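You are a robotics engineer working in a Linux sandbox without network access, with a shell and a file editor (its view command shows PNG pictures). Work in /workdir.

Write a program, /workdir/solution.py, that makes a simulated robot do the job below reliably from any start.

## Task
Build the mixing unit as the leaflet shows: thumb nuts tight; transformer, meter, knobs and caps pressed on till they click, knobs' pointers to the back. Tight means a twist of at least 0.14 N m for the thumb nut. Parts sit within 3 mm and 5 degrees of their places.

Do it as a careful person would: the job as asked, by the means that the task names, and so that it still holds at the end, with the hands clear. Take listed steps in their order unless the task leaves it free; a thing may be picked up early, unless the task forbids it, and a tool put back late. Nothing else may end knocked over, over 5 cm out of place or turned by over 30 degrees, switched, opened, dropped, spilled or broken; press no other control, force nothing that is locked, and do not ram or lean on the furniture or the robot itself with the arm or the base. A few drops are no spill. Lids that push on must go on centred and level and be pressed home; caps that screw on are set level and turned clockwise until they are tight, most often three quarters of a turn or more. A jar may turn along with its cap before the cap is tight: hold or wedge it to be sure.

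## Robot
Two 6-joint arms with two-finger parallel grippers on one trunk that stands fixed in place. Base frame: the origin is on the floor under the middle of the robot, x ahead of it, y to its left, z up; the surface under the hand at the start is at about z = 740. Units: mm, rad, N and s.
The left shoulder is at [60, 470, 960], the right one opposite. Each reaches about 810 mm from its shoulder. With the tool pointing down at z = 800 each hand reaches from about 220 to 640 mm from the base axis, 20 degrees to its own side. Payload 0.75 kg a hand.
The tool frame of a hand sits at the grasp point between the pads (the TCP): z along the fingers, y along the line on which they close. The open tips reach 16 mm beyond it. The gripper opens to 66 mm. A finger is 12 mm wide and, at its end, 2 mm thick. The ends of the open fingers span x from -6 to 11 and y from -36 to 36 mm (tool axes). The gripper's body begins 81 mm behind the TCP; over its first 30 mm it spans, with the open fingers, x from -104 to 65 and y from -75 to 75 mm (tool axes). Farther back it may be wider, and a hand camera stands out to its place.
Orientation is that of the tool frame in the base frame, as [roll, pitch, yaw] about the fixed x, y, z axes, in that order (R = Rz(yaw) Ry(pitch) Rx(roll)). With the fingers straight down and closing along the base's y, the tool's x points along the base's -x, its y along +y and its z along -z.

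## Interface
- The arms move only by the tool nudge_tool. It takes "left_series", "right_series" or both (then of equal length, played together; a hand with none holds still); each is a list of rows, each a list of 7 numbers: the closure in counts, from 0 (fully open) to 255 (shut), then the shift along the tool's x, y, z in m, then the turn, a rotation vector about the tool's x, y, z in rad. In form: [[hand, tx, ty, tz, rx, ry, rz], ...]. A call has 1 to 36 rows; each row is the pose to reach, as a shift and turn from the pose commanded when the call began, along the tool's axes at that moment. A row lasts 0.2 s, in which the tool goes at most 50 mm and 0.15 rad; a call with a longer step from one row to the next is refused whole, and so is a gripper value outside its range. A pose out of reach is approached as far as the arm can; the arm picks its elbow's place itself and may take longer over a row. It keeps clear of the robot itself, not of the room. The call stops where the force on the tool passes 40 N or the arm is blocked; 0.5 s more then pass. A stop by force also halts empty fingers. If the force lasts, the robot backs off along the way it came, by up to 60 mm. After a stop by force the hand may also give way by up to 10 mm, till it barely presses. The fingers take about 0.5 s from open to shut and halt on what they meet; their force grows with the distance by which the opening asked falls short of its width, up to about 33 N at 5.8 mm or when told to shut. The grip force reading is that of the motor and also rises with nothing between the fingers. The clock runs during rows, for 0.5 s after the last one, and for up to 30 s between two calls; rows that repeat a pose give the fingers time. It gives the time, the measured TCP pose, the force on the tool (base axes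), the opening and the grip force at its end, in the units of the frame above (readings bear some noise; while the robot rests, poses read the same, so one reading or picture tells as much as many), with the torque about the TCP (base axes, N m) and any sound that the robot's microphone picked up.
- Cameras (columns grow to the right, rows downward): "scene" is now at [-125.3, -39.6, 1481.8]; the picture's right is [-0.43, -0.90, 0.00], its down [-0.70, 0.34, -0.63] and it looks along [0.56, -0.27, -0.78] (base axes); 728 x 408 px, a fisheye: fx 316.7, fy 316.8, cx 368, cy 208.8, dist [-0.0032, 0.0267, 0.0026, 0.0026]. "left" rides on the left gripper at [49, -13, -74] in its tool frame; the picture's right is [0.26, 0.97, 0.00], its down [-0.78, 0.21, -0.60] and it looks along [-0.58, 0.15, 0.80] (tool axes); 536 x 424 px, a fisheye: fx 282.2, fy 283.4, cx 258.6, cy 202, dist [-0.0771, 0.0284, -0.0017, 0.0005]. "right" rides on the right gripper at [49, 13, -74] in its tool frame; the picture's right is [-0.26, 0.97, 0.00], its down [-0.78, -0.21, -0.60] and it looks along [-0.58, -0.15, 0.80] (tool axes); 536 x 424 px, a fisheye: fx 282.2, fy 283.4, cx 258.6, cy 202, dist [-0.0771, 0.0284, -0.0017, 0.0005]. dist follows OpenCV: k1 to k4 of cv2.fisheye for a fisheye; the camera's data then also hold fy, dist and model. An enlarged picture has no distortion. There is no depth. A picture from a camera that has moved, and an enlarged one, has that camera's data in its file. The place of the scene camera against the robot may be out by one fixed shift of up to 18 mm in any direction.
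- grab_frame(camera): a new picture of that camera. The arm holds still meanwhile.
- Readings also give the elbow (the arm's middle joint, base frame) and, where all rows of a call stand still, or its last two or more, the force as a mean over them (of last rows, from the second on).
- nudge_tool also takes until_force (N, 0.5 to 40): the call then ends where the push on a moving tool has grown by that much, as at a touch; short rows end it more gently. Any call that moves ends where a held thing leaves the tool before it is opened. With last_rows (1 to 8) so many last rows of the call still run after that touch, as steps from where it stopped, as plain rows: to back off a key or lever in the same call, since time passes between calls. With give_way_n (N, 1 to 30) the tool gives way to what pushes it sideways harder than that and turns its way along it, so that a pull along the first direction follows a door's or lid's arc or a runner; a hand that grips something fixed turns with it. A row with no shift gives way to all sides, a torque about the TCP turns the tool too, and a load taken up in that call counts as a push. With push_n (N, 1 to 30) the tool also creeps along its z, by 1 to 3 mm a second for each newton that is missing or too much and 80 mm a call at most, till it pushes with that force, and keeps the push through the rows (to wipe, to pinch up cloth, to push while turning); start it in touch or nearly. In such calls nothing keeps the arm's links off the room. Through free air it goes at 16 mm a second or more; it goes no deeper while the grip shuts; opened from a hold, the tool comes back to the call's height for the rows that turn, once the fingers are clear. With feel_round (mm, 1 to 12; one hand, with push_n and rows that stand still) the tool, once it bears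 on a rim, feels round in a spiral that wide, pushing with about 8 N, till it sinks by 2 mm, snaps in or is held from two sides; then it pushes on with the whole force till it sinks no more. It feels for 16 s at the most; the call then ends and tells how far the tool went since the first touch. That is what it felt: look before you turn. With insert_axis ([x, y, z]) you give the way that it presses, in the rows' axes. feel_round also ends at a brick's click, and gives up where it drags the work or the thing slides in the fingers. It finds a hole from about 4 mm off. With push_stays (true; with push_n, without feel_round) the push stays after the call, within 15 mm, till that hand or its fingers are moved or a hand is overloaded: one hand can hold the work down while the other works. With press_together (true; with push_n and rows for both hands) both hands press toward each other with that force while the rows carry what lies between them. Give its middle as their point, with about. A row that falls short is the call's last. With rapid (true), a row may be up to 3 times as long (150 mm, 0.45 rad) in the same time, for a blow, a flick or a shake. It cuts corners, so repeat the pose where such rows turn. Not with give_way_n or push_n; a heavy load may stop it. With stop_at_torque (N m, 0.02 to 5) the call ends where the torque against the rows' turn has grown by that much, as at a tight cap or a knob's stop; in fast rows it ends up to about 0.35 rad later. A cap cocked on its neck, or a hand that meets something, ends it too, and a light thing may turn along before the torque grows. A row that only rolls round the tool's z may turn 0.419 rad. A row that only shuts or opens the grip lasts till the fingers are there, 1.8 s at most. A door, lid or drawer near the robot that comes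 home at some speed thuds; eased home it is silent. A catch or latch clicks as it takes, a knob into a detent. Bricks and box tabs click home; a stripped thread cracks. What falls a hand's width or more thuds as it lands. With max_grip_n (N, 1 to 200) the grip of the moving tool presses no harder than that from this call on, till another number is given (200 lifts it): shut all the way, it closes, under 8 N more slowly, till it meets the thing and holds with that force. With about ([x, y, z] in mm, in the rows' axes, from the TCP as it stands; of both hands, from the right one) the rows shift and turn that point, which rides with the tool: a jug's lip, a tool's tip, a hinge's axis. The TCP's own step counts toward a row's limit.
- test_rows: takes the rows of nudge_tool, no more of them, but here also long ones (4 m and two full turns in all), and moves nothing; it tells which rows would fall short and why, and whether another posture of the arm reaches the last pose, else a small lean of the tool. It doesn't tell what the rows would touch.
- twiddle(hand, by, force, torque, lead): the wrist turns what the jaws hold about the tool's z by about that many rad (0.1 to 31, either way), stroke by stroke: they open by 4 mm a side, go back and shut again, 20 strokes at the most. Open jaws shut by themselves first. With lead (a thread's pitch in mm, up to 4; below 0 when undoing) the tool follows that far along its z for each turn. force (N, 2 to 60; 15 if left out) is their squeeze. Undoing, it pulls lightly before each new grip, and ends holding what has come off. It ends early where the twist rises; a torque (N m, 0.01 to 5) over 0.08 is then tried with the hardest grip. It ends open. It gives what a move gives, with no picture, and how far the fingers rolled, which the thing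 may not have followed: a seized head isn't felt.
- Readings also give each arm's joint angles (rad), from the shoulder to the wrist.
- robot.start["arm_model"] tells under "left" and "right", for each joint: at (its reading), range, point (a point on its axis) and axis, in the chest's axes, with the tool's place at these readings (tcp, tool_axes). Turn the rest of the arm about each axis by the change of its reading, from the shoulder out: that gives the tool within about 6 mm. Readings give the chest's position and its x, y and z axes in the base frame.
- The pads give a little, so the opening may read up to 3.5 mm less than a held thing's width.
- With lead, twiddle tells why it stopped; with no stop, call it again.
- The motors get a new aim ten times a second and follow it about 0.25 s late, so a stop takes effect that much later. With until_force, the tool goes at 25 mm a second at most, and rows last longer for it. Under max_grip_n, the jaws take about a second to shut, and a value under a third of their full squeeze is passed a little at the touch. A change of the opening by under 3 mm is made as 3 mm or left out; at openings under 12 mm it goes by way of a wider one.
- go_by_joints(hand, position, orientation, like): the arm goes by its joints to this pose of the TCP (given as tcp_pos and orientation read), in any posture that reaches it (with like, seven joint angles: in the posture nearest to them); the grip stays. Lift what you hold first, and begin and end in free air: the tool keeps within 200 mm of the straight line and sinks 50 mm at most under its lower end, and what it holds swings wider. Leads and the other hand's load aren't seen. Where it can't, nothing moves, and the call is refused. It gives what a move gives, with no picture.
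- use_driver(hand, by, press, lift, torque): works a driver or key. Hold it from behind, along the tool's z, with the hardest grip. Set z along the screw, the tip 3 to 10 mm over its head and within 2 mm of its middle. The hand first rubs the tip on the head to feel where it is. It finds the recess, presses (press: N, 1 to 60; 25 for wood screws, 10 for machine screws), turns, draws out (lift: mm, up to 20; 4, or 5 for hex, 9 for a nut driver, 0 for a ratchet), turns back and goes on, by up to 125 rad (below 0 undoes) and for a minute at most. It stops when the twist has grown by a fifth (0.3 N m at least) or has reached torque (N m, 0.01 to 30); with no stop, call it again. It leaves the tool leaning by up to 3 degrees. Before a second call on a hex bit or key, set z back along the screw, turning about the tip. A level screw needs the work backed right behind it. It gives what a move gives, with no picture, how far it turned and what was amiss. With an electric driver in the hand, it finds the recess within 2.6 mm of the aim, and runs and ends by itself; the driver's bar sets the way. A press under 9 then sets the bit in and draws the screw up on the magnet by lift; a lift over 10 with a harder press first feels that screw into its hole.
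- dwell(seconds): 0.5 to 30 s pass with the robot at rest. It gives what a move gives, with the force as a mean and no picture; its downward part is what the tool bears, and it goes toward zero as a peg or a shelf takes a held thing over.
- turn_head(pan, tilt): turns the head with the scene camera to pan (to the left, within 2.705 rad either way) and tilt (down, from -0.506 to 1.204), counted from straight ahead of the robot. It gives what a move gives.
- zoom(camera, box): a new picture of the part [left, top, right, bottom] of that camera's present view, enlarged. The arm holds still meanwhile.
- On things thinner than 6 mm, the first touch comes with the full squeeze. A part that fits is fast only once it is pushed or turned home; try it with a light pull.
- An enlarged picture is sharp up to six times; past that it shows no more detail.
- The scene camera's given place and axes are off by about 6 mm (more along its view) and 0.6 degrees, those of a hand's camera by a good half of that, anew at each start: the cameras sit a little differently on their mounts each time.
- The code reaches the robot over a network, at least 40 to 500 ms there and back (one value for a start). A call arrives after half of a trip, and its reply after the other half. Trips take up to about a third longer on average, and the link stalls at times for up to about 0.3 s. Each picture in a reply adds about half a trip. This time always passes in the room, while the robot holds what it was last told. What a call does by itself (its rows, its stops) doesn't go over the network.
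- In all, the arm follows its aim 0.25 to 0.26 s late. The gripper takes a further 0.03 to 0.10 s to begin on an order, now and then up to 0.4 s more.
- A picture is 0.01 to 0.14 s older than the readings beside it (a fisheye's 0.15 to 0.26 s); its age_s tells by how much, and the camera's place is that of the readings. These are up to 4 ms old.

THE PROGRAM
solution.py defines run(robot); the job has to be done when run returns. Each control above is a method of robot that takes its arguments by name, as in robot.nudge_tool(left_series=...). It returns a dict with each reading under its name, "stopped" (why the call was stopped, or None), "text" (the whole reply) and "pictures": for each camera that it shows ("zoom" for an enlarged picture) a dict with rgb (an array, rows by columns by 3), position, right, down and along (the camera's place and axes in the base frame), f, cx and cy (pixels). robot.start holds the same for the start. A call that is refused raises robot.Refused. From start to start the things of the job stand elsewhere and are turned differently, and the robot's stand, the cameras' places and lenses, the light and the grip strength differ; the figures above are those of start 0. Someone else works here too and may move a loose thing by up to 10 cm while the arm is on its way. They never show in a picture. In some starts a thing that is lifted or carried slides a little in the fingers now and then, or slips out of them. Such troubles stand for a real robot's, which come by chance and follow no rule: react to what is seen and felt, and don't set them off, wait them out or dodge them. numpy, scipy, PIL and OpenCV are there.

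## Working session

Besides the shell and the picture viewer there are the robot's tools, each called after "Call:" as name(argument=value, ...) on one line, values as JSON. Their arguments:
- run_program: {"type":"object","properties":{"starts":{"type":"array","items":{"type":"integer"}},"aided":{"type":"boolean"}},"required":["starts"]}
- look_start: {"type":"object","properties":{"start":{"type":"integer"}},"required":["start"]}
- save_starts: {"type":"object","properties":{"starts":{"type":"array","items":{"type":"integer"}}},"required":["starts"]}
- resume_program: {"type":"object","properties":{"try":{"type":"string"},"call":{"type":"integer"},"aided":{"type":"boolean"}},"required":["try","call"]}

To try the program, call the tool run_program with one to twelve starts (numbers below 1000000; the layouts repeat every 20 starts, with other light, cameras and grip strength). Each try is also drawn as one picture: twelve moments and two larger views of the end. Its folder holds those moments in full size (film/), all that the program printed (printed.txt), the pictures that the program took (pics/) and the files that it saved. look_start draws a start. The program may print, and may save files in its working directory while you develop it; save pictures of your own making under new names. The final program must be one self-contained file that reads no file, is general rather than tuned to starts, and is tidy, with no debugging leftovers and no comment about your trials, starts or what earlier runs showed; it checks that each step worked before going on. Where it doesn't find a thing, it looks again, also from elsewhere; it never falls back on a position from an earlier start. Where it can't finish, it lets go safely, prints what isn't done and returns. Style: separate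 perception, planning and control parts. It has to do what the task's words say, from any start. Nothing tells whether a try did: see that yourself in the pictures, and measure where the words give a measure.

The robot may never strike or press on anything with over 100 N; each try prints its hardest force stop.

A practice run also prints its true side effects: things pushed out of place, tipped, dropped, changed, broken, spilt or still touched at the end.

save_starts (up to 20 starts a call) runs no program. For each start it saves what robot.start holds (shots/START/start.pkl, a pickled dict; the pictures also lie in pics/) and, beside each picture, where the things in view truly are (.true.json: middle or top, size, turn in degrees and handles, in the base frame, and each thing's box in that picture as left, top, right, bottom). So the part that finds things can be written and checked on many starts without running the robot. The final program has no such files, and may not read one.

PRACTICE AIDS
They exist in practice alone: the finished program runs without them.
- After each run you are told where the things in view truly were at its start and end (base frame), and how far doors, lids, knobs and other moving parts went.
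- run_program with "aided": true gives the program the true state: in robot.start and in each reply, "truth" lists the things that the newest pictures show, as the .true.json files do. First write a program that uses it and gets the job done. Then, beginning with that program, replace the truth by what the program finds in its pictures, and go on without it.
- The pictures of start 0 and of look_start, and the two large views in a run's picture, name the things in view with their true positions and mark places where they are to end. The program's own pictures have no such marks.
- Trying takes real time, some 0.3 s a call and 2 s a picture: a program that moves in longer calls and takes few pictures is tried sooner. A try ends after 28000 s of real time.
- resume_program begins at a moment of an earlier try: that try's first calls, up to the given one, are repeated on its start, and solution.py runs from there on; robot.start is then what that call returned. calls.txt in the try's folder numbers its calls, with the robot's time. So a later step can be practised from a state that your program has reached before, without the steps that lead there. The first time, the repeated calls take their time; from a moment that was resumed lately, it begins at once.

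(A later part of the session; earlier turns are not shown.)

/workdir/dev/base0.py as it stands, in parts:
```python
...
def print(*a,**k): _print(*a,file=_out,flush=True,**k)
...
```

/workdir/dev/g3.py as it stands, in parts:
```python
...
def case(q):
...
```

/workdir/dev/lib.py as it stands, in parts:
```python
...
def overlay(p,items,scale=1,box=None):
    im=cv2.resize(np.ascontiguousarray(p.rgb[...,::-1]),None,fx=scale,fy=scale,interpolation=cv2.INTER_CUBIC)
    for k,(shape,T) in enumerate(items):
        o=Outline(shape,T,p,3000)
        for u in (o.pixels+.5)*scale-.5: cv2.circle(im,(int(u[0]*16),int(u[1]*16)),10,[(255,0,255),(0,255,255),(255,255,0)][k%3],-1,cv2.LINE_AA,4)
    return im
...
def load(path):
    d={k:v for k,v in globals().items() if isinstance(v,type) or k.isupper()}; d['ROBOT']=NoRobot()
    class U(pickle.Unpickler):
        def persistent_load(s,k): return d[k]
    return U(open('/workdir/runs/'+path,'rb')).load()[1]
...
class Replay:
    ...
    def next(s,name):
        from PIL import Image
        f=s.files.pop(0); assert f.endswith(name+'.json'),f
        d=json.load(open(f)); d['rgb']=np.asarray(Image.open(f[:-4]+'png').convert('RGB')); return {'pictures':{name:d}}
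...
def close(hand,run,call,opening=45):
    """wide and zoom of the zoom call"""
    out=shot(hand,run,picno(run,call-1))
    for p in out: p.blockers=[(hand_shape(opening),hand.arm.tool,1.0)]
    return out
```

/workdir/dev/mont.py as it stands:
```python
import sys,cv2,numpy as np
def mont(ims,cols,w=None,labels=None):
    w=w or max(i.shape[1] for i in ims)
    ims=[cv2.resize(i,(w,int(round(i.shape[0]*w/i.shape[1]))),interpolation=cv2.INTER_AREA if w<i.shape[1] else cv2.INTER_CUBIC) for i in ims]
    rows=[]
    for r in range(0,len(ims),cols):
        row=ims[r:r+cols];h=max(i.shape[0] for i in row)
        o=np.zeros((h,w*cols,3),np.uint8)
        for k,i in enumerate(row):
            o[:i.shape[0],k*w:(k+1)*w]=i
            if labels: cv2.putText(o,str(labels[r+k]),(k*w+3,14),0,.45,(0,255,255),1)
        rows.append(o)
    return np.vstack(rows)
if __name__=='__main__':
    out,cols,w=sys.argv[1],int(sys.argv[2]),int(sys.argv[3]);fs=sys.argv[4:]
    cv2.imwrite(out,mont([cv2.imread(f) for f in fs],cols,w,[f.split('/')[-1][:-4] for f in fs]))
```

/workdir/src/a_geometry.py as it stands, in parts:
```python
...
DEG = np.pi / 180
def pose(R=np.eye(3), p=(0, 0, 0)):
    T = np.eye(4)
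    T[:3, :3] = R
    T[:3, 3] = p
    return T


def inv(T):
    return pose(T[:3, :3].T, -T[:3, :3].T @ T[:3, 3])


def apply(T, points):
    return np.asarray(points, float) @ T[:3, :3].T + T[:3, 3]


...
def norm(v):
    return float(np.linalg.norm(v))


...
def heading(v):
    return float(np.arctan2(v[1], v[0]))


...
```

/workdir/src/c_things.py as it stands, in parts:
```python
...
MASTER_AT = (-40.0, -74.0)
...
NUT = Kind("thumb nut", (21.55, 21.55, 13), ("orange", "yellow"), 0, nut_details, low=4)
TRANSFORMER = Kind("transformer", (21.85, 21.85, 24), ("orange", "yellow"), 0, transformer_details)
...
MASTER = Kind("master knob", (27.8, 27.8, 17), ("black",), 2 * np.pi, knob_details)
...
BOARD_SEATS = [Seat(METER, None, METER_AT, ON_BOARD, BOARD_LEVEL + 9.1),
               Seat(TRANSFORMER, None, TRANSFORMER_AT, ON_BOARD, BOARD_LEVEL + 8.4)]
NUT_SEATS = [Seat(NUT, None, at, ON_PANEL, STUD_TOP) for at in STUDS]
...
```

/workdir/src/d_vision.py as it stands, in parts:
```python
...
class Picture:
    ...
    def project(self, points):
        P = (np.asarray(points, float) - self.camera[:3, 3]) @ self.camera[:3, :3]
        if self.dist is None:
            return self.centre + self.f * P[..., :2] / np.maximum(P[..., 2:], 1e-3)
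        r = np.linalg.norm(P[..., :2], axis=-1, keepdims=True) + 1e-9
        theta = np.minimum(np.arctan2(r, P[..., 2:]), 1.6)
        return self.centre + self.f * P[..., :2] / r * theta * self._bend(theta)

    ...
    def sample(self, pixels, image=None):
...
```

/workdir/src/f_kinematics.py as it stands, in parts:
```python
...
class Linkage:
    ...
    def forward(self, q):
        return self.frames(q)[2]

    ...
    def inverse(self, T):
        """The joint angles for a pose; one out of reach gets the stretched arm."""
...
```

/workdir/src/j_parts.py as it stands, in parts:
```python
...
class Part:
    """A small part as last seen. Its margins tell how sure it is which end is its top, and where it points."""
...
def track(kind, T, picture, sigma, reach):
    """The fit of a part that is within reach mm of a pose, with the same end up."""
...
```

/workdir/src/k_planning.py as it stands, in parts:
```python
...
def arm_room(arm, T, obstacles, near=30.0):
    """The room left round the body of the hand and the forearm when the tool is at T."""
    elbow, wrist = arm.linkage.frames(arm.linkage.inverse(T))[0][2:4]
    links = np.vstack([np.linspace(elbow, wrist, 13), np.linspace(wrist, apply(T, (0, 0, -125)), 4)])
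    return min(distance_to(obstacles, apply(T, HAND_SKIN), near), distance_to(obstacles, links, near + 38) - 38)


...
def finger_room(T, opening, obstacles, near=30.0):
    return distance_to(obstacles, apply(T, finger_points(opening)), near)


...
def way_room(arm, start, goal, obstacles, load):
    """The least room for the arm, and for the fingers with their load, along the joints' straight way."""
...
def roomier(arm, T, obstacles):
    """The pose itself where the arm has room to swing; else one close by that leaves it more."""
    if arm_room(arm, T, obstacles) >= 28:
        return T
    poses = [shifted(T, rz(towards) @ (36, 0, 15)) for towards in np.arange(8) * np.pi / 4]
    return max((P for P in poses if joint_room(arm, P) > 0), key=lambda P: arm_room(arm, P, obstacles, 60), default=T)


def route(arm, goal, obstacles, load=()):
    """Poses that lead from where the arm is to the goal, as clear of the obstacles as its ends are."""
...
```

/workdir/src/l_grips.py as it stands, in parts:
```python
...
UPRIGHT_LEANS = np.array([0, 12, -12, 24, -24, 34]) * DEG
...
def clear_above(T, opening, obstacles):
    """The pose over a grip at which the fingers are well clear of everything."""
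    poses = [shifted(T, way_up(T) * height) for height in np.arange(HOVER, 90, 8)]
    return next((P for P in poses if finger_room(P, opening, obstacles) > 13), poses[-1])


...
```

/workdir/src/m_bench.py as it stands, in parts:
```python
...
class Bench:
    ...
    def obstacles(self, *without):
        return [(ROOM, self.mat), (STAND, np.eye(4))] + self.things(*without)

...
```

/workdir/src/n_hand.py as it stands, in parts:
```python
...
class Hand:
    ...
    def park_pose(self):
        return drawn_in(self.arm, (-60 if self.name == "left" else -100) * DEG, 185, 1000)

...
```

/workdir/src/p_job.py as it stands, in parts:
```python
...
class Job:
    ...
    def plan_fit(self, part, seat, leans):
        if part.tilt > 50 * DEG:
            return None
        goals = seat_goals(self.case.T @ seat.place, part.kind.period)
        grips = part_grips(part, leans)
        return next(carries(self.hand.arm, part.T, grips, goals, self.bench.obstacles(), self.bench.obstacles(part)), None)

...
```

```bash
cd /workdir; grep -l "twiddle" dev/e*.py; grep -l "feel_round" dev/e*.py; grep -h "stroke\|tighten\|left the tool\|STEP [6-9] " runs/034_start140/out.txt | cut -c1-130 | sed 's/the held thing.*/LEFT/' | head -52; python3 dev/mont.py /tmp/r60.png 3 420 runs/034_start140/ov/09{2[3-9],3,4}*_{hold,mounted}.jpg 2>&1 | tail -1; ls runs/034_start140/ov | grep "^09[1-4]"
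```

```text
dev/e14.py
[296 508s] STEP 6 the thumb nut at [ 77. 117.]
[374 606s]    stroke 0.91 [ 0.71 -0.64 -0.23] 5.5 True [0.03, -0.01, -0.01] 21.4 21.4
[383 625s]    stroke 0.93 [ 0.14 -0.59 -1.01] 5.5 True [0.14, -0.04, 0.03] 21.4 21.4
[392 643s]    stroke 0.91 [ 0.35 -0.76 -1.5 ] 5.5 True [0.03, -0.05, 0.06] 21.4 21.4
[401 662s]    stroke 0.93 [ 0.18 -0.9  -2.38] 5.5 True [0.1, -0.05, 0.06] 21.3 21.3
[408 678s]    stroke 0.91 [ 0.17 -0.6  -2.8 ] 5.5 True [0.04, -0.17, -0.04] 21.3 20.7
[417 700s]    stroke 0.89 [ 0.28 -0.62 -3.46] 5.5 True [0.1, 0.1, 0.02] 20.4 19.9
[426 721s]    stroke 0.9 [ 0.1  -0.62 -4.64] 5.5 True [0.1, -0.09, 0.15] 19.9 21.1
[443 753s]    tighten [0.0, 0.15, 0.18, 0.14, 0.07, 0.06, 0.09, 0.02, -0.09, 0.05]
[445 765s]    stroke 0.9 [-1.79  0.58 -4.9 ] 5.0 True [-0.14, 0.16, 0.1] 19.9 19.8
[455 780s]    tighten [0.0, 0.26, 0.33]
[460 786s] STEP 7 the thumb nut at [ -77. -117.]
[520 854s]    stroke 0.86 [-0.11 -0.57 -0.15] 5.5 True [-0.1, 0.14, 0.09] 20.4 20.0
[529 869s]    stroke 0.92 [ 0.04 -0.48 -1.24] 5.5 True [-0.05, 0.14, 0.04] 20.1 19.9
[538 883s]    stroke 0.91 [ 0.09 -0.48 -1.56] 5.5 True [-0.06, 0.03, 0.04] 19.9 19.9
[547 899s]    stroke 0.93 [ 0.04 -0.42 -2.39] 5.5 True [-0.09, -0.01, 0.08] 19.9 19.9
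[556 917s]    stroke 0.92 [ 0.1  -0.53 -3.19] 5.5 True [0.11, -0.1, 0.01] 19.9 19.9
[565 933s]    stroke 0.88 [ 0.01 -0.67 -3.71] 5.5 True [0.12, 0.13, -0.01] 19.9 19.9
[574 949s]    stroke 0.92 [ 0.17 -0.73 -4.41] 5.5 True [0.03, 0.06, 0.02] 19.9 16.5
[583 964s]    >> nudge_tool stopped in row 6 (right hand): LEFT
[583 964s]    stroke 0.86 [-5.17  0.02 -4.94] 5.5 False [0.03, -0.08, 0.08] 20.6 0.0
[595 981s]    tighten [0.0, 0.22, 0.29, 0.35]
[600 986s] STEP 8 the thumb nut at [  77. -117.]
[646 1043s]    stroke 0.91 [ 0.21 -0.67 -0.43] 5.5 True [0.01, 0.1, 0.04] 21.1 21.1
[655 1058s]    stroke 0.93 [-0.21 -0.75 -1.46] 5.5 True [0.05, -0.13, 0.03] 21.1 21.1
[664 1073s]    stroke 0.88 [-0.14 -0.84 -2.  ] 5.5 True [0.08, -0.08, -0.04] 21.1 21.1
[673 1087s]    stroke 0.89 [ 0.1  -0.66 -2.81] 5.5 True [0.02, 0.03, 0.03] 21.2 21.1
[682 1104s]    stroke 0.91 [ 0.12 -0.59 -3.29] 5.5 True [0.08, 0.09, -0.01] 21.2 21.2
[691 1120s]    stroke 0.89 [-0.66 -1.18 -4.17] 5.5 True [-0.04, 0.07, 0.04] 21.2 21.2
[700 1138s]    stroke 0.91 [-0.38 -1.11 -4.66] 5.5 True [0.08, 0.08, 0.03] 21.2 20.8
[709 1152s]    >> nudge_tool stopped in row 9 (right hand): LEFT
[709 1152s]    stroke 0.92 [-0.57 -0.87 -5.61] 5.5 False [-0.01, -0.13, 0.05] 20.7 0.0
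[742 1210s]    >> nudge_tool stopped in row 12 (right hand): LEFT
[742 1210s]    stroke 0.92 [ 0.01 -0.25 -0.95] 5.4 False [-0.06, -0.1, 0.0] 21.2 0.0
[753 1223s]    tighten [0.0, 0.29, 0.24]
[758 1227s] STEP 9 the thumb nut at [-77. 117.]
[826 1301s]    stroke 0.93 [ 0.32 -0.71  0.18] 5.5 True [0.07, -0.03, 0.01] 20.0 19.9
[835 1317s]    stroke 0.92 [ 0.28 -1.13 -0.67] 5.5 True [-0.17, 0.04, 0.07] 19.9 19.9
[844 1332s]    stroke 0.92 [ 0.36 -0.79 -1.17] 5.5 True [0.02, -0.01, 0.0] 19.9 19.9
[853 1346s]    stroke 0.9 [ 0.09 -1.09 -2.26] 5.5 True [-0.12, 0.1, 0.03] 19.9 19.9
[862 1364s]    stroke 0.93 [ 0.33 -0.88 -2.62] 5.5 True [0.08, -0.03, 0.06] 19.9 19.9
[870 1382s]    stroke 0.91 [ 0.34 -0.58 -3.71] 5.5 True [0.02, 0.12, -0.01] 20.0 20.0
[879 1400s]    stroke 0.93 [ 0.43 -0.91 -4.02] 5.5 True [0.15, -0.12, 0.08] 19.9 19.4
[887 1413s]    >> nudge_tool stopped in row 9 (right hand): LEFT
[887 1413s]    stroke 0.9 [-1.49 -1.7  -4.92] 5.5 False [0.05, -0.1, 0.03] 21.2 0.0
[909 1463s]    tighten [0.0, 0.09, -0.02, -0.07, 0.03, 0.09, 0.12, 0.13, 0.2, 0.19, 0.21, 0.26, 0.29]
AttributeError: 'NoneType' object has no attribute 'shape'
0913_sight.jpg
0914_mounted.jpg
0919_view.jpg
0923_track.jpg
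0930_hold.jpg
0935_hold.jpg
0935_seat.jpg
0935_sight.jpg
0948_sight.jpg
0949_mounted.jpg
```

```bash
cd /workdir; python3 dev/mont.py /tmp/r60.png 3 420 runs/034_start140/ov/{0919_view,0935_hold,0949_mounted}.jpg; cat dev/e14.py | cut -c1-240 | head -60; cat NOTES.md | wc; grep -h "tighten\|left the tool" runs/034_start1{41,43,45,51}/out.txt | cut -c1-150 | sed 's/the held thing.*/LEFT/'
```

```text
TRIES = 2
def tr(*names): return [(t['name'], t['centre'], t['foot_top_z'], t['yaw'], t['tilt']) for t in RB.lasttruth if any(n in t['name'] for n in names)]
def run(robot):
    robot = wrapped(robot); j = resumed(robot, 'transformer'); j.troubled = False; b = j.bench
    b.parts = b.parts[:12] + [b.parts[15]]; b.doubts = []; b.panel.corners = grid([-90, 90], [-130, 130], [0])
    try:
        b.right.back_off()
        assert j.attempt(j.seat_panel); b.right.sight(b.case); checkpoint('panel', j)
        log(tr('panel'))
        seat = NUT_SEATS[1]; hand = b.right
        part, plan = j.make_ready(seat)
        hand.take(part, plan.grip)
        T = hand.enter_part(seat, inv(j.case.T) @ plan.goal)
        j.T = T; checkpoint('nutin', j)
        hand.check_hold(); log(tr('nut'))
        hand.arm.sink(4, 3); log('sunk', difference(hand.arm.tool @ hand.hold, T) * SC)
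        hand.check_hold(); log(tr('nut'))
        for k in range(3):
            log('q', hand.arm.joints)
            hand.arm.twiddle(6.28, lead=0.8, torque=0.2); log('q', hand.arm.joints, hand.arm.opening, difference(hand.arm.tool @ hand.hold, T) * SC)
            snap(hand.close_up(T[:3, 3], 70), [], 'tw'); log(tr('nut'))
    except Exception:
        log(traceback.format_exc())
      3      30     206
[505 793s]    tighten [0.0, 0.13, 0.17, 0.19, 0.21, 0.23, 0.19, 0.29, 0.34]
[581 876s]    tighten [0.0, -0.01, 0.01, 0.0, -0.02, -0.02, 0.0, 0.0]
[629 960s]    tighten [0.0, 0.14, 0.18, 0.25, 0.27]
[763 1151s]    tighten [0.0, 0.14, 0.16, 0.19, 0.18, 0.25, 0.18, 0.28, 0.35]
[939 1382s]    tighten [0.0, 0.04, 0.06, -0.06, 0.1, 0.14, 0.19, 0.27, 0.31]
[678 1410s]    >> nudge_tool stopped in row 13 (right hand): LEFT
[707 1461s]    >> nudge_tool stopped in row 17 (right hand): LEFT
[736 1510s]    >> nudge_tool stopped in row 13 (right hand): LEFT
[764 1557s]    >> nudge_tool stopped in row 9 (right hand): LEFT
[794 1597s]    >> nudge_tool stopped in row 7 (right hand): LEFT
[808 1619s]    tighten [0.0, -0.03, 0.03, 0.12, 0.25, 0.3]
[997 1947s]    >> nudge_tool stopped in row 12 (right hand): LEFT
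[1015 1977s]    tighten [0.0, 0.24, 0.18, 0.2, 0.09, 0.06, 0.1, 0.04, -0.04, -0.03]
[1026 2002s]    tighten [0.0, 0.26, 0.26]
[1204 2293s]    tighten [0.0, 0.11, 0.23, 0.26, 0.21, 0.27, 0.38]
[1240 2354s]    >> nudge_tool stopped in row 12 (right hand): LEFT
[1298 2462s]    tighten [0.0, 0.21, 0.16, 0.15, 0.13, 0.08, 0.06, 0.04, -0.02, 0.05, 0.08]
[1300 2468s]    >> nudge_tool stopped in row 8 (right hand): LEFT
[1318 2502s]    tighten [0.0, 0.17, 0.19, 0.16, 0.07, 0.1, 0.06, 0.02, -0.02, 0.05]
[1320 2510s]    >> nudge_tool stopped in row 10 (right hand): LEFT
[1340 2544s]    tighten [0.0, 0.21, 0.25, 0.14, 0.13, 0.17, 0.08, 0.0, 0.01, -0.02, 0.04, 0.09]
[1342 2552s]    >> nudge_tool stopped in row 11 (right hand): LEFT
[1364 2594s]    tighten [0.0, 0.17, 0.18, 0.18, 0.12, 0.11, 0.06, 0.06, -0.09, 0.0, 0.06, 0.15, 0.31, 0.34]
[1391 2628s]    >> nudge_tool stopped in row 13 (right hand): LEFT
[1420 2672s]    >> nudge_tool stopped in row 14 (right hand): LEFT
[1440 2708s]    tighten [0.0, 0.19, 0.19, 0.18, 0.15, 0.16, 0.09, 0.05, 0.03, -0.03, -0.01, 0.08]
[1442 2716s]    >> nudge_tool stopped in row 9 (right hand): LEFT
[445 811s]    tighten [0.0, 0.18, 0.19, 0.19, 0.23, 0.26, 0.24]
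[441 796s]    tighten [0.0, 0.15, 0.17, 0.21, 0.24, 0.33]
[573 973s]    tighten [0.0, 0.2, 0.22, 0.26, 0.25]
[770 1247s]    tighten [0.0, 0.16, 0.15, 0.13, 0.1, 0.07, 0.0, -0.05, 0.04, 0.13, 0.18, 0.25, 0.23, 0.29, 0.29]
[932 1468s]    >> nudge_tool stopped in row 6 (right hand): LEFT
[942 1482s]    tighten [0.0, 0.21, 0.26, 0.27]
```

View /tmp/r60.png

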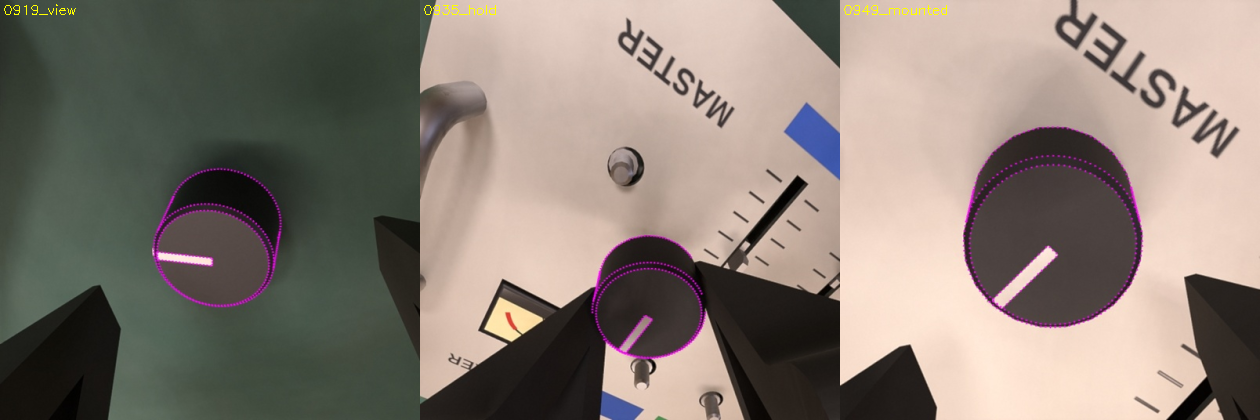

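```bash
cd /workdir/dev; grep -h "mounted.*\(knob\|cap\|meter\)" ../runs/034_start1{40,41,51}/out.txt | cut -c1-200 | sed 's/\[0\.[0-9]*, 0\.[0-9]*, 0\.[0-9]*\]//'; cat > r2.py <<'E'
exec(open('/workdir/dev/lib.py').read())
def facets(z,kind,T,level):
    a=np.linspace(0,2*np.pi,720,endpoint=False); r=kind.size[0]/2+np.linspace(-1.2,1.2,49)
    P=np.stack([r[None]*np.cos(a)[:,None],r[None]*np.sin(a)[:,None],np.full((720,49),level)],-1)
    v=z.sample(z.project(apply(T,P)))
    g=np.linalg.norm(cv2.GaussianBlur(np.diff(v,axis=1),(0,0),1.5),axis=2)
    e=r[g.argmax(1)]; w=g.max(1)
    eye=apply(inv(T),z.camera[:3,3]); far=(np.cos(a-heading(eye))<0.1)
    e=e-cv2.GaussianBlur(e[:,None],(0,0),25)[:,0]; e=np.clip(e,-.3,.3)*far
    return [(n,round(abs(c),3),round(np.angle(c)/n/DEG,1)) for n in range(8,34) for c in [(e*np.exp(1j*n*a)).sum()/far.sum()*2] if abs(c)>0.035]
for run,ck,calls in (('034_start140','s16',[(949,MASTER,MASTER_AT)]),):
    j=load(f'{run}/{ck}.ck'); h=j.bench.right
    for l in open(f'/workdir/runs/{run}/out.txt'):
        if 'mounted' in l and 'knob' in l:
            n=int(l[1:].split()[0])-1
            seat=next(s for s in j.mounted if s.name in l or (s.colour is None and s.kind is MASTER and 'master' in l)) if True else None
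            part=j.mounted[seat]
            w,z=close(h,run,n,40)
            fit=track(part.kind,part.T,z,[2,2,1,.02,.02,.1],3)
            print(seat.name,round(fit.score,2),facets(z,part.kind,fit.T,16.0))
            cv2.imwrite(f'/tmp/k{n}.png',overlay(z,[]))
E
python3 r2.py; python3 mont.py /tmp/r61.png 2 536 $(ls /tmp/k[0-9]*.png | sort -V | head -2)
```

```text
[231 415s]    mounted meter  [-0.03  1.4   0.48 35.48  0.28 12.17] [([496.0, -422.0, 779.0], [762.0, 796.0], -90.0, 0)]
[949 1505s]    mounted master knob  [  -0.27   -0.05   -0.79    0.69   -6.23 -178.3 ] [([420.0, -416.0, 804.0], [796.0, 813.0], -100.0, 0)]
[1092 1707s]    mounted red gain knob  [-0.44 -0.56  0.01  5.91  4.13 -3.87] [([482.0, -262.0, 804.0], [796.0, 813.0], -90.0, 0)]
[1155 1782s]    mounted yellow gain knob  [-0.2  -0.29  0.23  9.45  7.75  4.63] [([482.0, -298.0, 804.0], [796.0, 813.0], -90.0, 0)]
[1225 1856s]    mounted green gain knob  [-0.08  0.17 -0.19  2.94 10.46  0.44] [([482.0, -334.0, 804.0], [796.0, 813.0], -90.0, 0)]
[1262 1894s]    mounted blue gain knob  [-0.04 -0.2  -0.43 -5.64  0.82  0.13] [([481.0, -370.0, 804.0], [796.0, 813.0], -90.0, 0)]
[1298 1923s]    mounted red fader cap  [-0.96 -0.06  1.96  8.38 17.09  4.32] [([414.0, -262.0, 803.0], [796.0, 811.0], 90.0, 0)]
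[1331 1950s]    mounted yellow fader cap  [-0.43  0.04  0.62  1.07  2.31  0.45] [([430.0, -298.0, 803.0], [796.0, 811.0], -90.0, 0)]
[205 373s]    mounted meter  [ -1.29   0.66   1.55  -8.06   8.89 -28.3 ] [([485.0, -324.0, 779.0], [762.0, 796.0], -91.0, 0)]
[1195 1634s]    mounted master knob  [-0.28  0.17  0.76 -6.17  2.55  2.61] [([410.0, -324.0, 804.0], [796.0, 813.0], -91.0, 0)]
[229 466s]    mounted meter  [ 0.26  1.45  0.79 31.63 -4.88 13.69] [([434.0, -274.0, 779.0], [762.0, 796.0], -91.0, 0)]
[1004 1551s]    mounted master knob  [-0.68 -0.53 -0.12 -3.99  9.86  4.56] [([365.0, -271.0, 804.0], [796.0, 813.0], -90.0, 0)]
master knob 0.88 [(20, np.float64(0.045), np.float64(-0.4))]
red gain knob 0.9 [(20, np.float64(0.048), np.float64(0.7))]
yellow gain knob 0.9 [(20, np.float64(0.04), np.float64(0.6))]
green gain knob 0.89 [(8, np.float64(0.046), np.float64(22.1)), (9, np.float64(0.036), np.float64(19.0)), (10, np.float64(0.037), np.float64(17.8)), (11, np.float64(0.038), np.float64(13.9)), (13, np.float64(0.044), np.float64(11.6)), (14, np.float64(0.042), np.float64(9.7)), (16, np.float64(0.04), np.float64(9.4)), (19, np.float64(0.046), np.float64(4.6)), (20, np.float64(0.043), np.float64(1.9))]
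blue gain knob 0.88 [(8, np.float64(0.037), np.float64(20.6)), (9, np.float64(0.043), np.float64(17.9)), (10, np.float64(0.048), np.float64(15.2)), (11, np.float64(0.05), np.float64(13.5)), (12, np.float64(0.054), np.float64(11.7)), (13, np.float64(0.049), np.float64(10.5)), (14, np.float64(0.05), np.float64(9.6)), (15, np.float64(0.045), np.float64(8.5)), (16, np.float64(0.044), np.float64(7.9)), (17, np.float64(0.039), np.float64(6.3)), (19, np.float64(0.051), np.float64(5.1)), (20, np.float64(0.043), np.float64(1.9))]
```

View /tmp/r61.png

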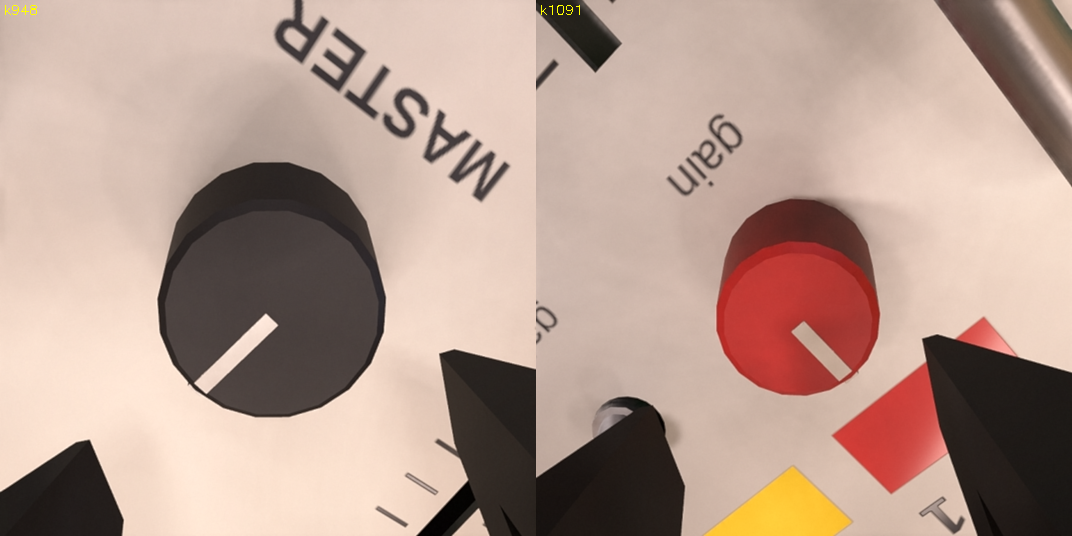

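```bash
cd /workdir; grep -n "stop_at_torque" dev/e*.py backup/src_0630/*.py backup/src_0700/*.py | cut -c1-220; grep -h "torque" runs/0{2,3}*/out.txt | grep ">>" | cut -c1-200 | sed 's/^\[[0-9]* [0-9]*s\] *//' | sort | uniq -c | sort -rn | head; grep -l "torque" runs/0{2,3}*/out.txt
```

```text
dev/e17.py:19:                free = arm.spin(arm.tool, nut.centre, a, 0.38, stop_at_torque=0.45)
      5 >> nudge_tool stopped in row 5 (right hand): the torque grew by the amount asked; the commanded pose is now the measured one
      3 >> nudge_tool stopped in row 4 (right hand): the torque grew by the amount asked; the commanded pose is now the measured one
      2 >> nudge_tool stopped in row 12 (right hand): the torque grew by the amount asked; the commanded pose is now the measured one
runs/028_start106/out.txt
runs/030_start106/out.txt
```

```bash
cd /workdir; f(){ grep -v "settle\|] parts\|refound" | cut -c1-${W:-170}; }; echo 143; awk '/STEP 2 /,/STEP 3 /' runs/034_start143/out.txt | f | head -48; echo 145; awk '/STEP 7 /,/out of reach/' runs/034_start145/out.txt | f | head -24; echo 151; grep -B9 "^\[256 .*TROUBLE" runs/034_start151/out.txt | f;  awk '/STEP 11 /,/seemed/' runs/034_start151/out.txt | f | tail -8
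```

```text
143
[103 251s] STEP 2 the board
[103 251s] case needs 62
[107 259s]     sight case 0.82 387 [-0.79  0.99  1.15  5.3  -0.3   1.92]
[109 265s]    shove 3 [ 15.9  -11.41   9.67  22.64 -27.59 -47.75] [11.2, -0.4, 2.6]
[110 268s]    shove 6 [ 15.5  -11.49   9.58  24.71 -25.46 -45.96] [12.4, 0.7, 4.6]
[111 272s]    shove 9 [ 14.6  -11.04   9.9   27.4  -21.26 -45.85] [17.1, 0.0, 4.8]
[112 275s]    shove 13 [ 12.01 -10.46  10.13  28.27 -13.05 -39.45] [16.5, -2.4, 6.8]
[113 278s]    shove 18 [ 10.2   -9.65  10.58  30.83  -1.72 -38.28] [18.7, -2.9, 10.3]
[116 282s]     sight case 0.61 461 [ 5.36  1.46  1.05  1.72 -9.04 -2.49]
[116 282s]     sight case 0.85 472 [  6.67   1.06   0.64   2.32   4.5  -15.89]
[116 282s] case needs 14
[119 284s]     sight case 0.86 387 [0.01 0.15 1.91 7.82 0.06 3.88]
[121 287s]    shove 3 [  6.62  -4.19   3.47  21.83  -9.52 -38.93] [10.4, 2.3, 3.0]
[122 290s]    shove 6 [  6.33  -4.08   3.47  23.95  -8.37 -36.15] [12.8, 2.6, 2.4]
[123 293s]    shove 9 [  5.41  -3.9    3.6   25.61  -1.18 -37.37] [11.7, 0.1, 4.4]
[124 297s]    shove 13 [  3.6   -3.52   3.64  27.22   8.04 -36.62] [13.5, -0.3, 3.3]
[125 299s]    shove 18 [  2.52  -2.87   3.75  31.9   12.38 -32.89] [15.0, -1.8, 5.6]
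[128 303s]     sight case 0.84 456 [  3.49  -2.8    1.12   2.96   3.16 -12.49]
[128 303s] case needs 6
[128 303s] grip 1.9379034111009616 36.00000000015774
[131 306s]     sight board 0.75 965 [-0.22  0.61 -0.06  0.92  4.11 -0.47]
[134 308s]     at grip [-0.76 -0.76 -0.7   0.71  6.03  0.69]
[138 318s]     hold 0.69 [ 0.26 -0.12 -0.74  2.68  1.09  0.46] 15.6
[141 330s]     hold 0.68 [ 0.03  0.03 -0.01  2.03  1.4  -1.04] 15.6
[143 344s]     hold 0.69 [ 0.07 -0.04  0.07  1.56  3.8  -0.34] 15.6
[143 345s]     sight case 0.87 179 [ 0.18  0.47  0.72  0.13  3.29 -3.09]
[145 354s]     hold 0.68 [-0.13 -0.08 -0.02  2.11 -4.13 -2.42] 15.6
[145 354s]     sight case 0.75 282 [-0.47  0.11  0.57  2.57  5.34  4.57]
[153 370s]     hold 0.54 [ -1.53   0.06   0.49  -1.1   -7.34 -10.84] 15.6
[153 370s] TROUBLE the board is not in the hand as it should be
[155 384s]     hold 0.67 [ 0.03 -0.04  0.11 18.03 11.23 -9.04] 15.6
[163 440s]     hold 0.69 [ 0.01  0.13  0.01 -2.    2.24  0.69] 15.6
[167 449s]     put [ 0.54 -0.5   0.45 -7.69 -0.61 -0.74]
[169 451s] case needs 6
[169 451s] TROUBLE the board is out of reach
[176 463s] case needs 6
[176 463s] grip 1.9182496439920804 36.00000000015774
[179 468s]     sight board 0.75 963 [0.55 0.65 0.03 0.91 3.87 1.73]
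[181 470s]     at grip [ 0.47 -0.84 -1.45 -4.48  2.65 -1.41]
[184 479s]     hold 0.7 [ 0.07 -0.09 -0.25 -2.35  0.56  1.54] 15.6
[186 487s]     hold 0.68 [-0.02  0.06  0.03  2.37  0.89 -0.04] 15.6
[188 499s]     hold 0.7 [-0.04 -0.04 -0.    0.95  0.9  -0.47] 15.6
[188 499s]     sight case 0.88 178 [ 0.2   1.68  1.09 -1.89  1.5  -1.81]
[190 508s]     hold 0.67 [ 0.08 -0.12 -0.19  1.37 -1.95 -0.99] 15.6
[190 508s]     sight case 0.76 276 [ 0.45 -0.99  0.95  1.76  0.51 -2.52]
[198 523s]     hold 0.61 [ -0.78   0.12   0.17 -12.34 -33.     1.48] 15.6
[198 523s]    dip (0, 0) [ -0.62   0.29   4.52   2.96 -27.67  10.7 ] [-1.8, -0.6, -0.9]
[200 535s]     hold 0.69 [ 0.29 -0.04  0.01  5.41  0.65 -0.04] 15.6
145
[450 816s] STEP 7 the thumb nut at [ -77. -117.]
[450 816s] case needs 8
[455 821s]     view left ('thumb nut', 0.88, 81, array([357.2,  78.4, 756.5]), 0, 79, 120)
[455 821s] fit thumb nut 0.5 12
[457 826s]    >> go_by_joints stopped (right hand): the arm was blocked (hand on something outside); the commanded pose is now the measured one
[457 826s] TROUBLE the arm was stopped on its way
[464 866s] case needs 58
[467 876s]     sight case 1.0 89 [-0.71  0.17 -0.29  0.27  0.93 -3.15]
[469 884s]    shove 3 [ 18.57 -10.76   9.35  -5.86 -25.24  21.16] [12.3, 2.0, 1.5]
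[470 888s]    shove 6 [ 18.4  -10.95   9.06  -6.43 -19.35  21.8 ] [16.1, 3.2, 3.3]
[471 892s]    shove 9 [ 18.24 -11.05   9.01  -5.12 -11.66  24.39] [17.2, 1.9, 3.5]
[472 896s]    shove 13 [ 17.58 -11.05   9.35  -2.13  -4.98  25.88] [20.0, 2.4, 5.1]
[473 900s]    shove 18 [ 15.75 -11.54   9.23   2.39  10.54  26.  ] [19.5, -1.6, 5.9]
[476 904s]     sight case 0.92 138 [10.    5.11  0.23  3.48  0.74  1.85]
[476 904s] case needs 24
[479 906s]     sight case 1.0 116 [ 0.08 -0.21  0.02  3.87  1.34 -0.78]
[481 910s]    shove 3 [ 13.2   -8.08   5.88  13.93 -17.62  -6.1 ] [9.6, 0.8, -0.4]
[482 914s]    shove 6 [12.85 -8.47  6.   14.68 -6.76 -7.97] [13.9, 2.7, 1.3]
[483 918s]    shove 9 [12.57 -8.67  6.02 16.77 -3.98 -7.31] [15.4, 2.2, 3.4]
[484 921s]    shove 13 [11.63 -9.07  6.07 20.52  8.59 -7.26] [16.5, -2.3, 3.5]
[485 925s]    shove 18 [10.72 -9.19  6.46 30.07 22.58 -3.38] [22.1, -0.7, 6.3]
[488 929s]     sight case 0.93 169 [  6.86   4.8   -0.33   4.85  -3.31 -12.49]
[488 929s] case needs 18
[491 931s]     sight case 0.99 116 [ 0.05  0.11  0.16  2.91  0.05 -1.69]
151
[237 474s]     track 0.82 [-0.16 -0.01  0.44 -7.65 -0.71  7.03]
[240 476s]     at grip [-0.09 -0.31 -0.4  -6.73  1.51 -2.04]
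[244 480s]     hold 0.88 [-0.05  0.18 -0.   -2.3   6.73 -0.01] 20.4
[247 483s]     put [ 0.1   0.53  0.4   7.96  0.05 -0.67]
[254 489s]     view left ('transformer', 0.82, 76, array([304.2,  31. , 759.9]), 0, 47, 99)
[254 490s] fit transformer 0.4 0
[256 494s]    >> go_by_joints stopped (right hand): the force on the tool passed its limit at 40 N (the readings are from after the stop); the commanded pose is now the m
[256 494s] TROUBLE the arm was stopped on its way
[1076 1655s]     view right ('meter', 0.35, 43, array([ 324.8, -187.5,  767.8]), 6, 29, 77)
[1079 1662s]     view right ('meter', 0.32, 34, array([ 317.9, -243. ,  765.8]), 2, 53, 72)
[1096 1683s]     view right ('red fader cap', 0.84, 119, array([ 316.6, -659.6,  750.4]), 24, 82, 125)
[1102 1696s]     view right ('meter', 0.46, 19, array([ 547.8, -666.7,  761.8]), 98, 2, 0)
[1108 1710s]     view right ('red gain knob', 0.96, 86, array([ 276.2, -668.1,  748.6]), 86, 56, 0)
[1108 1711s] relay red gain knob right 2.55 [37, 35] [ 412.2  -618.78  750.43] 0.9702957262759963
[1114 1715s]     track 0.73 [   0.1    -0.28    0.05 -178.26 1277.33  -96.76]
[1114 1715s] TROUBLE the red gain knob does not lie as it seemed to
```

```bash
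cd /workdir/dev; grep -h "view.*green fader" ../runs/034_start140/out.txt | cut -c1-150 | head -3; for s in 140 141 142 143 145 151; do echo -n "$s "; grep -h "\] grip\|\] near" ../runs/034_start$s/out.txt | cut -d' ' -f3- | awk '{printf "%s %.2f %.0f | ",$1,$2,$3}'; echo -n " board:"; awk '/STEP 2 /,/STEP 3 /' ../runs/034_start$s/out.txt | grep " hold " | awk '{printf " %s",$4}' | cut -c1-50 | tr -d '\n'; echo -n " panel:";  awk '/STEP 5 /,/STEP 6 /' ../runs/034_start$s/out.txt | grep " hold " | awk '{printf " %s",$4}' | cut -c1-70; done; cat > r3.py <<'E'
exec(open('/workdir/dev/lib.py').read())
for run,ck,pt,kind in (('034_start145','s6',(357.2,78.4,752.),NUT),('034_start151','s3',(304.2,31,748.),TRANSFORMER)):
    j=load(f'{run}/{ck}.ck'); b=j.bench; h=b.right; arm=h.arm
    b.parts=[p for p in b.parts if p.kind is not kind or (kind is NUT and norm(p.centre-pt)>15)]
    part=Part(kind,'orange',pose(p=(pt[0],pt[1],748.))); b.parts.append(part)
    seat=NUT_SEATS[1] if kind is NUT else BOARD_SEATS[1]
    plan=j.plan_fit(part,seat,UPRIGHT_LEANS)
    arm.read=h.park_pose(); ob=b.obstacles()
    goal=clear_above(part.T@plan.grip.coming,plan.grip.opening,ob)
    st=route(arm,roomier(arm,goal,ob),ob); P=[arm.tool]+st
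    print(run,plan.cost,[p[:3,3].round().tolist() for p in P],[way_room(arm,a,c,ob,[]).round().tolist() for a,c in zip(P,P[1:])])
    a,c=arm.linkage.inverse(P[0]),arm.linkage.inverse(P[1]); print(a,c,'case',b.case.T[:3,3])
    for q in np.linspace(a,c,14)[6:]: T=arm.linkage.forward(q); print('  ',T[:3,3].round(),round(arm_room(arm,T,ob,60)),round(finger_room(T,50,ob,60)))
E
python3 r3.py
```

```text
[1398 2056s]     view right ('green fader cap', 0.94, 129, array([ 405. , -801.7,  750.4]), 22, 85, 125)
140 grip 0.08 4 | grip 0.22 11 |  board: 0.8 0.79 0.78 0.8 0.79 0.8 panel: 0.95 0.96 0.96 0.96 0.93 0.9
141 grip 0.78 20 | grip 0.22 11 |  board: 0.76 0.75 0.76 0.78 0.67 0.68 panel: 0.94 0.93 0.96 0.97 0.94 0.97 0.97 0.93 0.96 0.96 0.94 0.96 0.96 0.92
142 grip 1.57 32 | grip 0.21 11 |  board: 0.74 0.73 0.73 0.74 0.65 0.63 panel: 0.93 0.93 0.91 0.9 0.92 0.9
143 grip 1.94 36 | grip 1.92 36 | grip 1.94 36 | grip 1.88 36 | grip 0.22 11 |  board: 0.69 0.68 0.69 0.68 0.54 0.67 0.69 0.7 0.68 0.7 0 panel: 0.86 0.92 0.95 0.96 0.95 0.94 0.94 0.93 0.95 0.95 0.94 0.95 0.95 0.92
145 near 0.00 -0 | grip 1.48 28 | grip 0.22 11 |  board: 0.75 0.72 0.73 0.73 0.75 0.66 0.64 panel: 0.92 0.94 0.96 0.95 0.94 0.93
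151 grip 1.11 20 | grip 0.22 11 |  board: 0.68 0.69 0.71 0.72 0.7 0.69 panel: 0.91 0.93 0.9 0.9 0.86 0.86
034_start145 0.5054230165134692 [[35.0, -655.0, 1003.0], [357.0, 78.0, 809.0]] [[40.0, 30.0]]
[-1.71 -0.59  2.29  0.01  1.4  -0.03] [ 1.08  1.03  0.74 -0.01  1.16  0.03] case [ 414.59 -198.52  748.  ]
   [ 447. -645.  999.] 60 60
   [ 512. -567.  983.] 60 60
   [ 558. -469.  962.] 60 60
   [ 578. -356.  938.] 60 60
   [ 568. -236.  909.] 60 60
   [ 527. -118.  878.] 60 54
   [456. -11. 845.] 60 43
   [357.  78. 809.] 60 32
034_start151 0.40805478758173735 [[28.0, -666.0, 1004.0], [306.0, 34.0, 814.0]] [[40.0, 26.0]]
[-1.67 -0.55  2.27 -0.06  1.39  0.1 ] [1.12 0.9  0.95 0.   1.28 0.07] case [ 417.37 -212.27  748.  ]
   [ 421. -623.  988.] 60 60
   [ 476. -547.  972.] 60 60
   [ 512. -455.  953.] 60 60
   [ 524. -351.  931.] 52 60
   [ 510. -243.  905.] 54 60
   [ 467. -138.  877.] 60 55
   [398. -43. 846.] 60 42
   [306.  34. 814.] 60 29
```

```bash
cd /workdir; cat runs/03[0-4]*/out.txt | grep ">>" | sed 's/^\[[0-9]* [0-9]*s\] *//; s/[0-9.]\+/N/g' | cut -c1-260 | sort | uniq -c | sort -rn | head -12; grep -n "stop_at_torque" runs/028_start106/solution.py runs/030_start106/solution.py | cut -c1-230; grep -v "settle\|sight\|hold" runs/028_start106/out.txt | cut -c1-210 | tail -32
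```

```text
     25 >> nudge_tool heard: snap
     22 >> nudge_tool stopped in row N (right hand): the held thing left the tool; the commanded pose is now the measured one
      6 >> nudge_tool stopped in row N (right hand): the torque grew by the amount asked; the commanded pose is now the measured one
      2 >> go_by_joints stopped (right hand): the force on the tool passed its limit at N N (the readings are from after the stop); the commanded pose is now the measured one
      2 >> go_by_joints stopped (right hand): the arm was blocked (hand on something outside); the commanded pose is now the measured one
      1 >> nudge_tool stopped in row N (right hand): the force on the tool passed its limit at N N (the readings are from after the stop); the commanded pose is now the measured one
      1 >> nudge_tool stopped in row N (right hand): the arm was blocked (hand on something outside); the commanded pose is now the measured one
      1 >> go_by_joints heard: thud, thud, thud, thud
runs/028_start106/solution.py:2494:            free = arm.spin(arm.tool, nut[:3, 3], 2.7 - arm.joints[5], stop_at_torque=0.15); st('turned')
runs/028_start106/solution.py:2498:                    arm.spin(arm.tool, nut[:3, 3], 0.5, 0.04, stop_at_torque=tq); st(f'more {tq}')
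runs/030_start106/solution.py:2301:            free = arm.spin(arm.tool, nut.centre, turn, 0.16 if is_low else 0.38, back, stop_at_torque=0.12)
[520 31s] in tool [ 3.38  0.62 21.57]
[522 39s] turned lag [ -2.09  12.22  13.32  10.15   5.4  -22.25] q6 2.69 tq [0.25, -0.06, 0.04] F [-5.2, 0.7, 1.1] 20.7 [-7.7   0.39  1.16] t 685.3
[524 43s] back lag [ 2.1  20.31  1.7   1.24  3.1   4.05] q6 -2.71 tq [-0.03, 0.14, 0.06] F [3.4, -0.5, -1.4] 30.8 [-4.01  2.56  1.2 ] t 690.0
[527 45s] nut 0.89 [-6.92  3.24  3.05] in tool [-0.03  2.31 21.66] [('mixing unit panel', [465.0, -385.0, 809.0], [790.0, 828.0], -89.0, 0), ('thumb nut', [389.0, -504.0, 804.0], [798.0, 811.0], -135.0, 0)]
[529 47s] in tool [ 2.62 -0.1  23.09]
[531 55s] turned lag [ 1.16 12.23 10.95  3.03  7.56 -5.46] q6 2.7 tq [0.25, -0.14, 0.01] F [-3.4, -0.1, 0.7] 19.6 [-10.38   2.6    2.16] t 698.4
[533 58s] back lag [-0.02 20.52  4.92  1.2  -4.14 -1.22] q6 -2.72 tq [-0.01, 0.16, 0.0] F [3.3, -0.5, -1.0] 31.5 [-7.53  4.04 -0.6 ] t 703.0
[536 60s] nut 0.86 [-9.98  5.17  2.45] in tool [-0.04  1.72 20.41] [('mixing unit panel', [463.0, -384.0, 809.0], [790.0, 828.0], -90.0, 0), ('thumb nut', [386.0, -502.0, 803.0], [797.0, 810.0], -88.0, 0)]
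[538 61s] in tool [ 3.4   0.64 21.39]
[540 69s] turned lag [ 0.71 12.88 10.28  1.24  4.92 -8.98] q6 2.7 tq [0.26, -0.1, 0.05] F [-4.1, 1.0, 0.5] 19.6 [-13.54   4.17  -0.6 ] t 712.0
[542 73s] back lag [ 5.91 19.54  1.83 -2.99  1.31 15.75] q6 -2.69 tq [0.0, 0.12, -0.03] F [3.6, -1.1, -2.1] 31.5 [-10.09   7.16  -0.28] t 716.6
[545 74s] nut 0.9 [-12.46   7.09   1.65] in tool [ 0.74  2.54 21.43] [('mixing unit panel', [462.0, -383.0, 809.0], [790.0, 828.0], -91.0, 0), ('thumb nut', [384.0, -500.0, 803.0], [796.0, 809.0], -33.0, 0)]
[547 75s] in tool [ 3.06  0.26 22.21]
[549 84s] turned lag [ -0.85  12.71   9.46   6.25   9.08 -12.67] q6 2.69 tq [0.28, 0.12, 0.02] F [-6.1, 0.7, 5.0] 20.7 [-16.06   6.09  -0.51] t 724.9
[551 87s] back lag [ 3.49 20.13  0.32 -0.41  3.19  4.89] q6 -2.71 tq [-0.05, 0.14, 0.01] F [3.5, -0.1, -1.5] 30.8 [-12.58   8.6   -1.06] t 729.7
[554 90s] nut 0.88 [-15.72   9.01   0.98] in tool [-0.04  2.64 21.5 ] [('mixing unit panel', [460.0, -383.0, 809.0], [790.0, 828.0], -92.0, 0), ('thumb nut', [380.0, -498.0, 802.0], [796.0, 809.0], 31.0, 0)]
[556 91s] in tool [ 3.29 -0.37 22.21]
[558 101s] turned lag [ -1.5   12.32  10.01   2.1   -0.05 -13.77] q6 2.7 tq [0.21, 0.07, 0.08] F [-3.3, 0.0, 2.8] 19.6 [-18.08   7.19  -1.11] t 738.4
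[560 104s] back lag [ 1.38 20.92  0.77 -1.56  0.18 12.46] q6 -2.7 tq [0.01, 0.11, -0.05] F [3.3, -0.5, -0.8] 31.5 [-15.77   9.64  -2.26] t 743.1
[563 106s] nut 0.9 [-17.39  10.37   0.4 ] in tool [ 0.99  1.8  20.64] [('mixing unit panel', [460.0, -382.0, 809.0], [790.0, 828.0], -92.0, 0), ('thumb nut', [379.0, -497.0, 801.0], [795.0, 808.0], 88.0, 0)]
[565 107s] in tool [ 3.02  0.02 22.06]
[567 117s]    >> nudge_tool stopped in row 12 (right hand): the torque grew by the amount asked; the commanded pose is now the measured one
[567 117s] turned lag [0. 0. 0. 0. 0. 0.] q6 1.11 tq [-0.05, 0.19, -0.3] F [0.7, 0.3, 0.6] 19.6 [-17.98   9.89  -1.65] t 751.3
[567 117s] CHECKPOINT tight call 567
[568 119s]    >> nudge_tool stopped in row 5 (right hand): the torque grew by the amount asked; the commanded pose is now the measured one
[568 119s] more 0.15 lag [0. 0. 0. 0. 0. 0.] q6 1.17 tq [0.05, 0.15, -0.16] F [2.3, -0.7, 0.4] 19.6 [-18.11   9.94  -1.54] t 752.8
[569 122s]    >> nudge_tool stopped in row 4 (right hand): the torque grew by the amount asked; the commanded pose is now the measured one
[569 122s] more 0.15 lag [0. 0. 0. 0. 0. 0.] q6 1.21 tq [0.05, 0.12, -0.15] F [2.2, 0.7, 1.0] 19.6 [-18.86  10.19  -1.52] t 754.1
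[570 124s]    >> nudge_tool stopped in row 4 (right hand): the torque grew by the amount asked; the commanded pose is now the measured one
[570 124s] more 0.25 lag [0. 0. 0. 0. 0. 0.] q6 1.28 tq [0.06, 0.12, -0.1] F [2.4, 0.5, 0.3] 19.6 [-19.72  10.42  -1.7 ] t 755.8
[571 129s] more 0.4 lag [ -2.81   9.62   9.21  -7.61   3.91 -41.7 ] q6 1.74 tq [-0.09, -0.14, 0.3] F [-5.3, -1.0, -1.5] 20.7 [-21.49   9.62  -1.33] t 760.2
[575 132s] [('mixing unit panel', [457.0, -380.0, 809.0], [790.0, 828.0], -93.0, 0), ('thumb nut', [373.0, -493.0, 801.0], [794.0, 807.0], -149.0, 0)]
```

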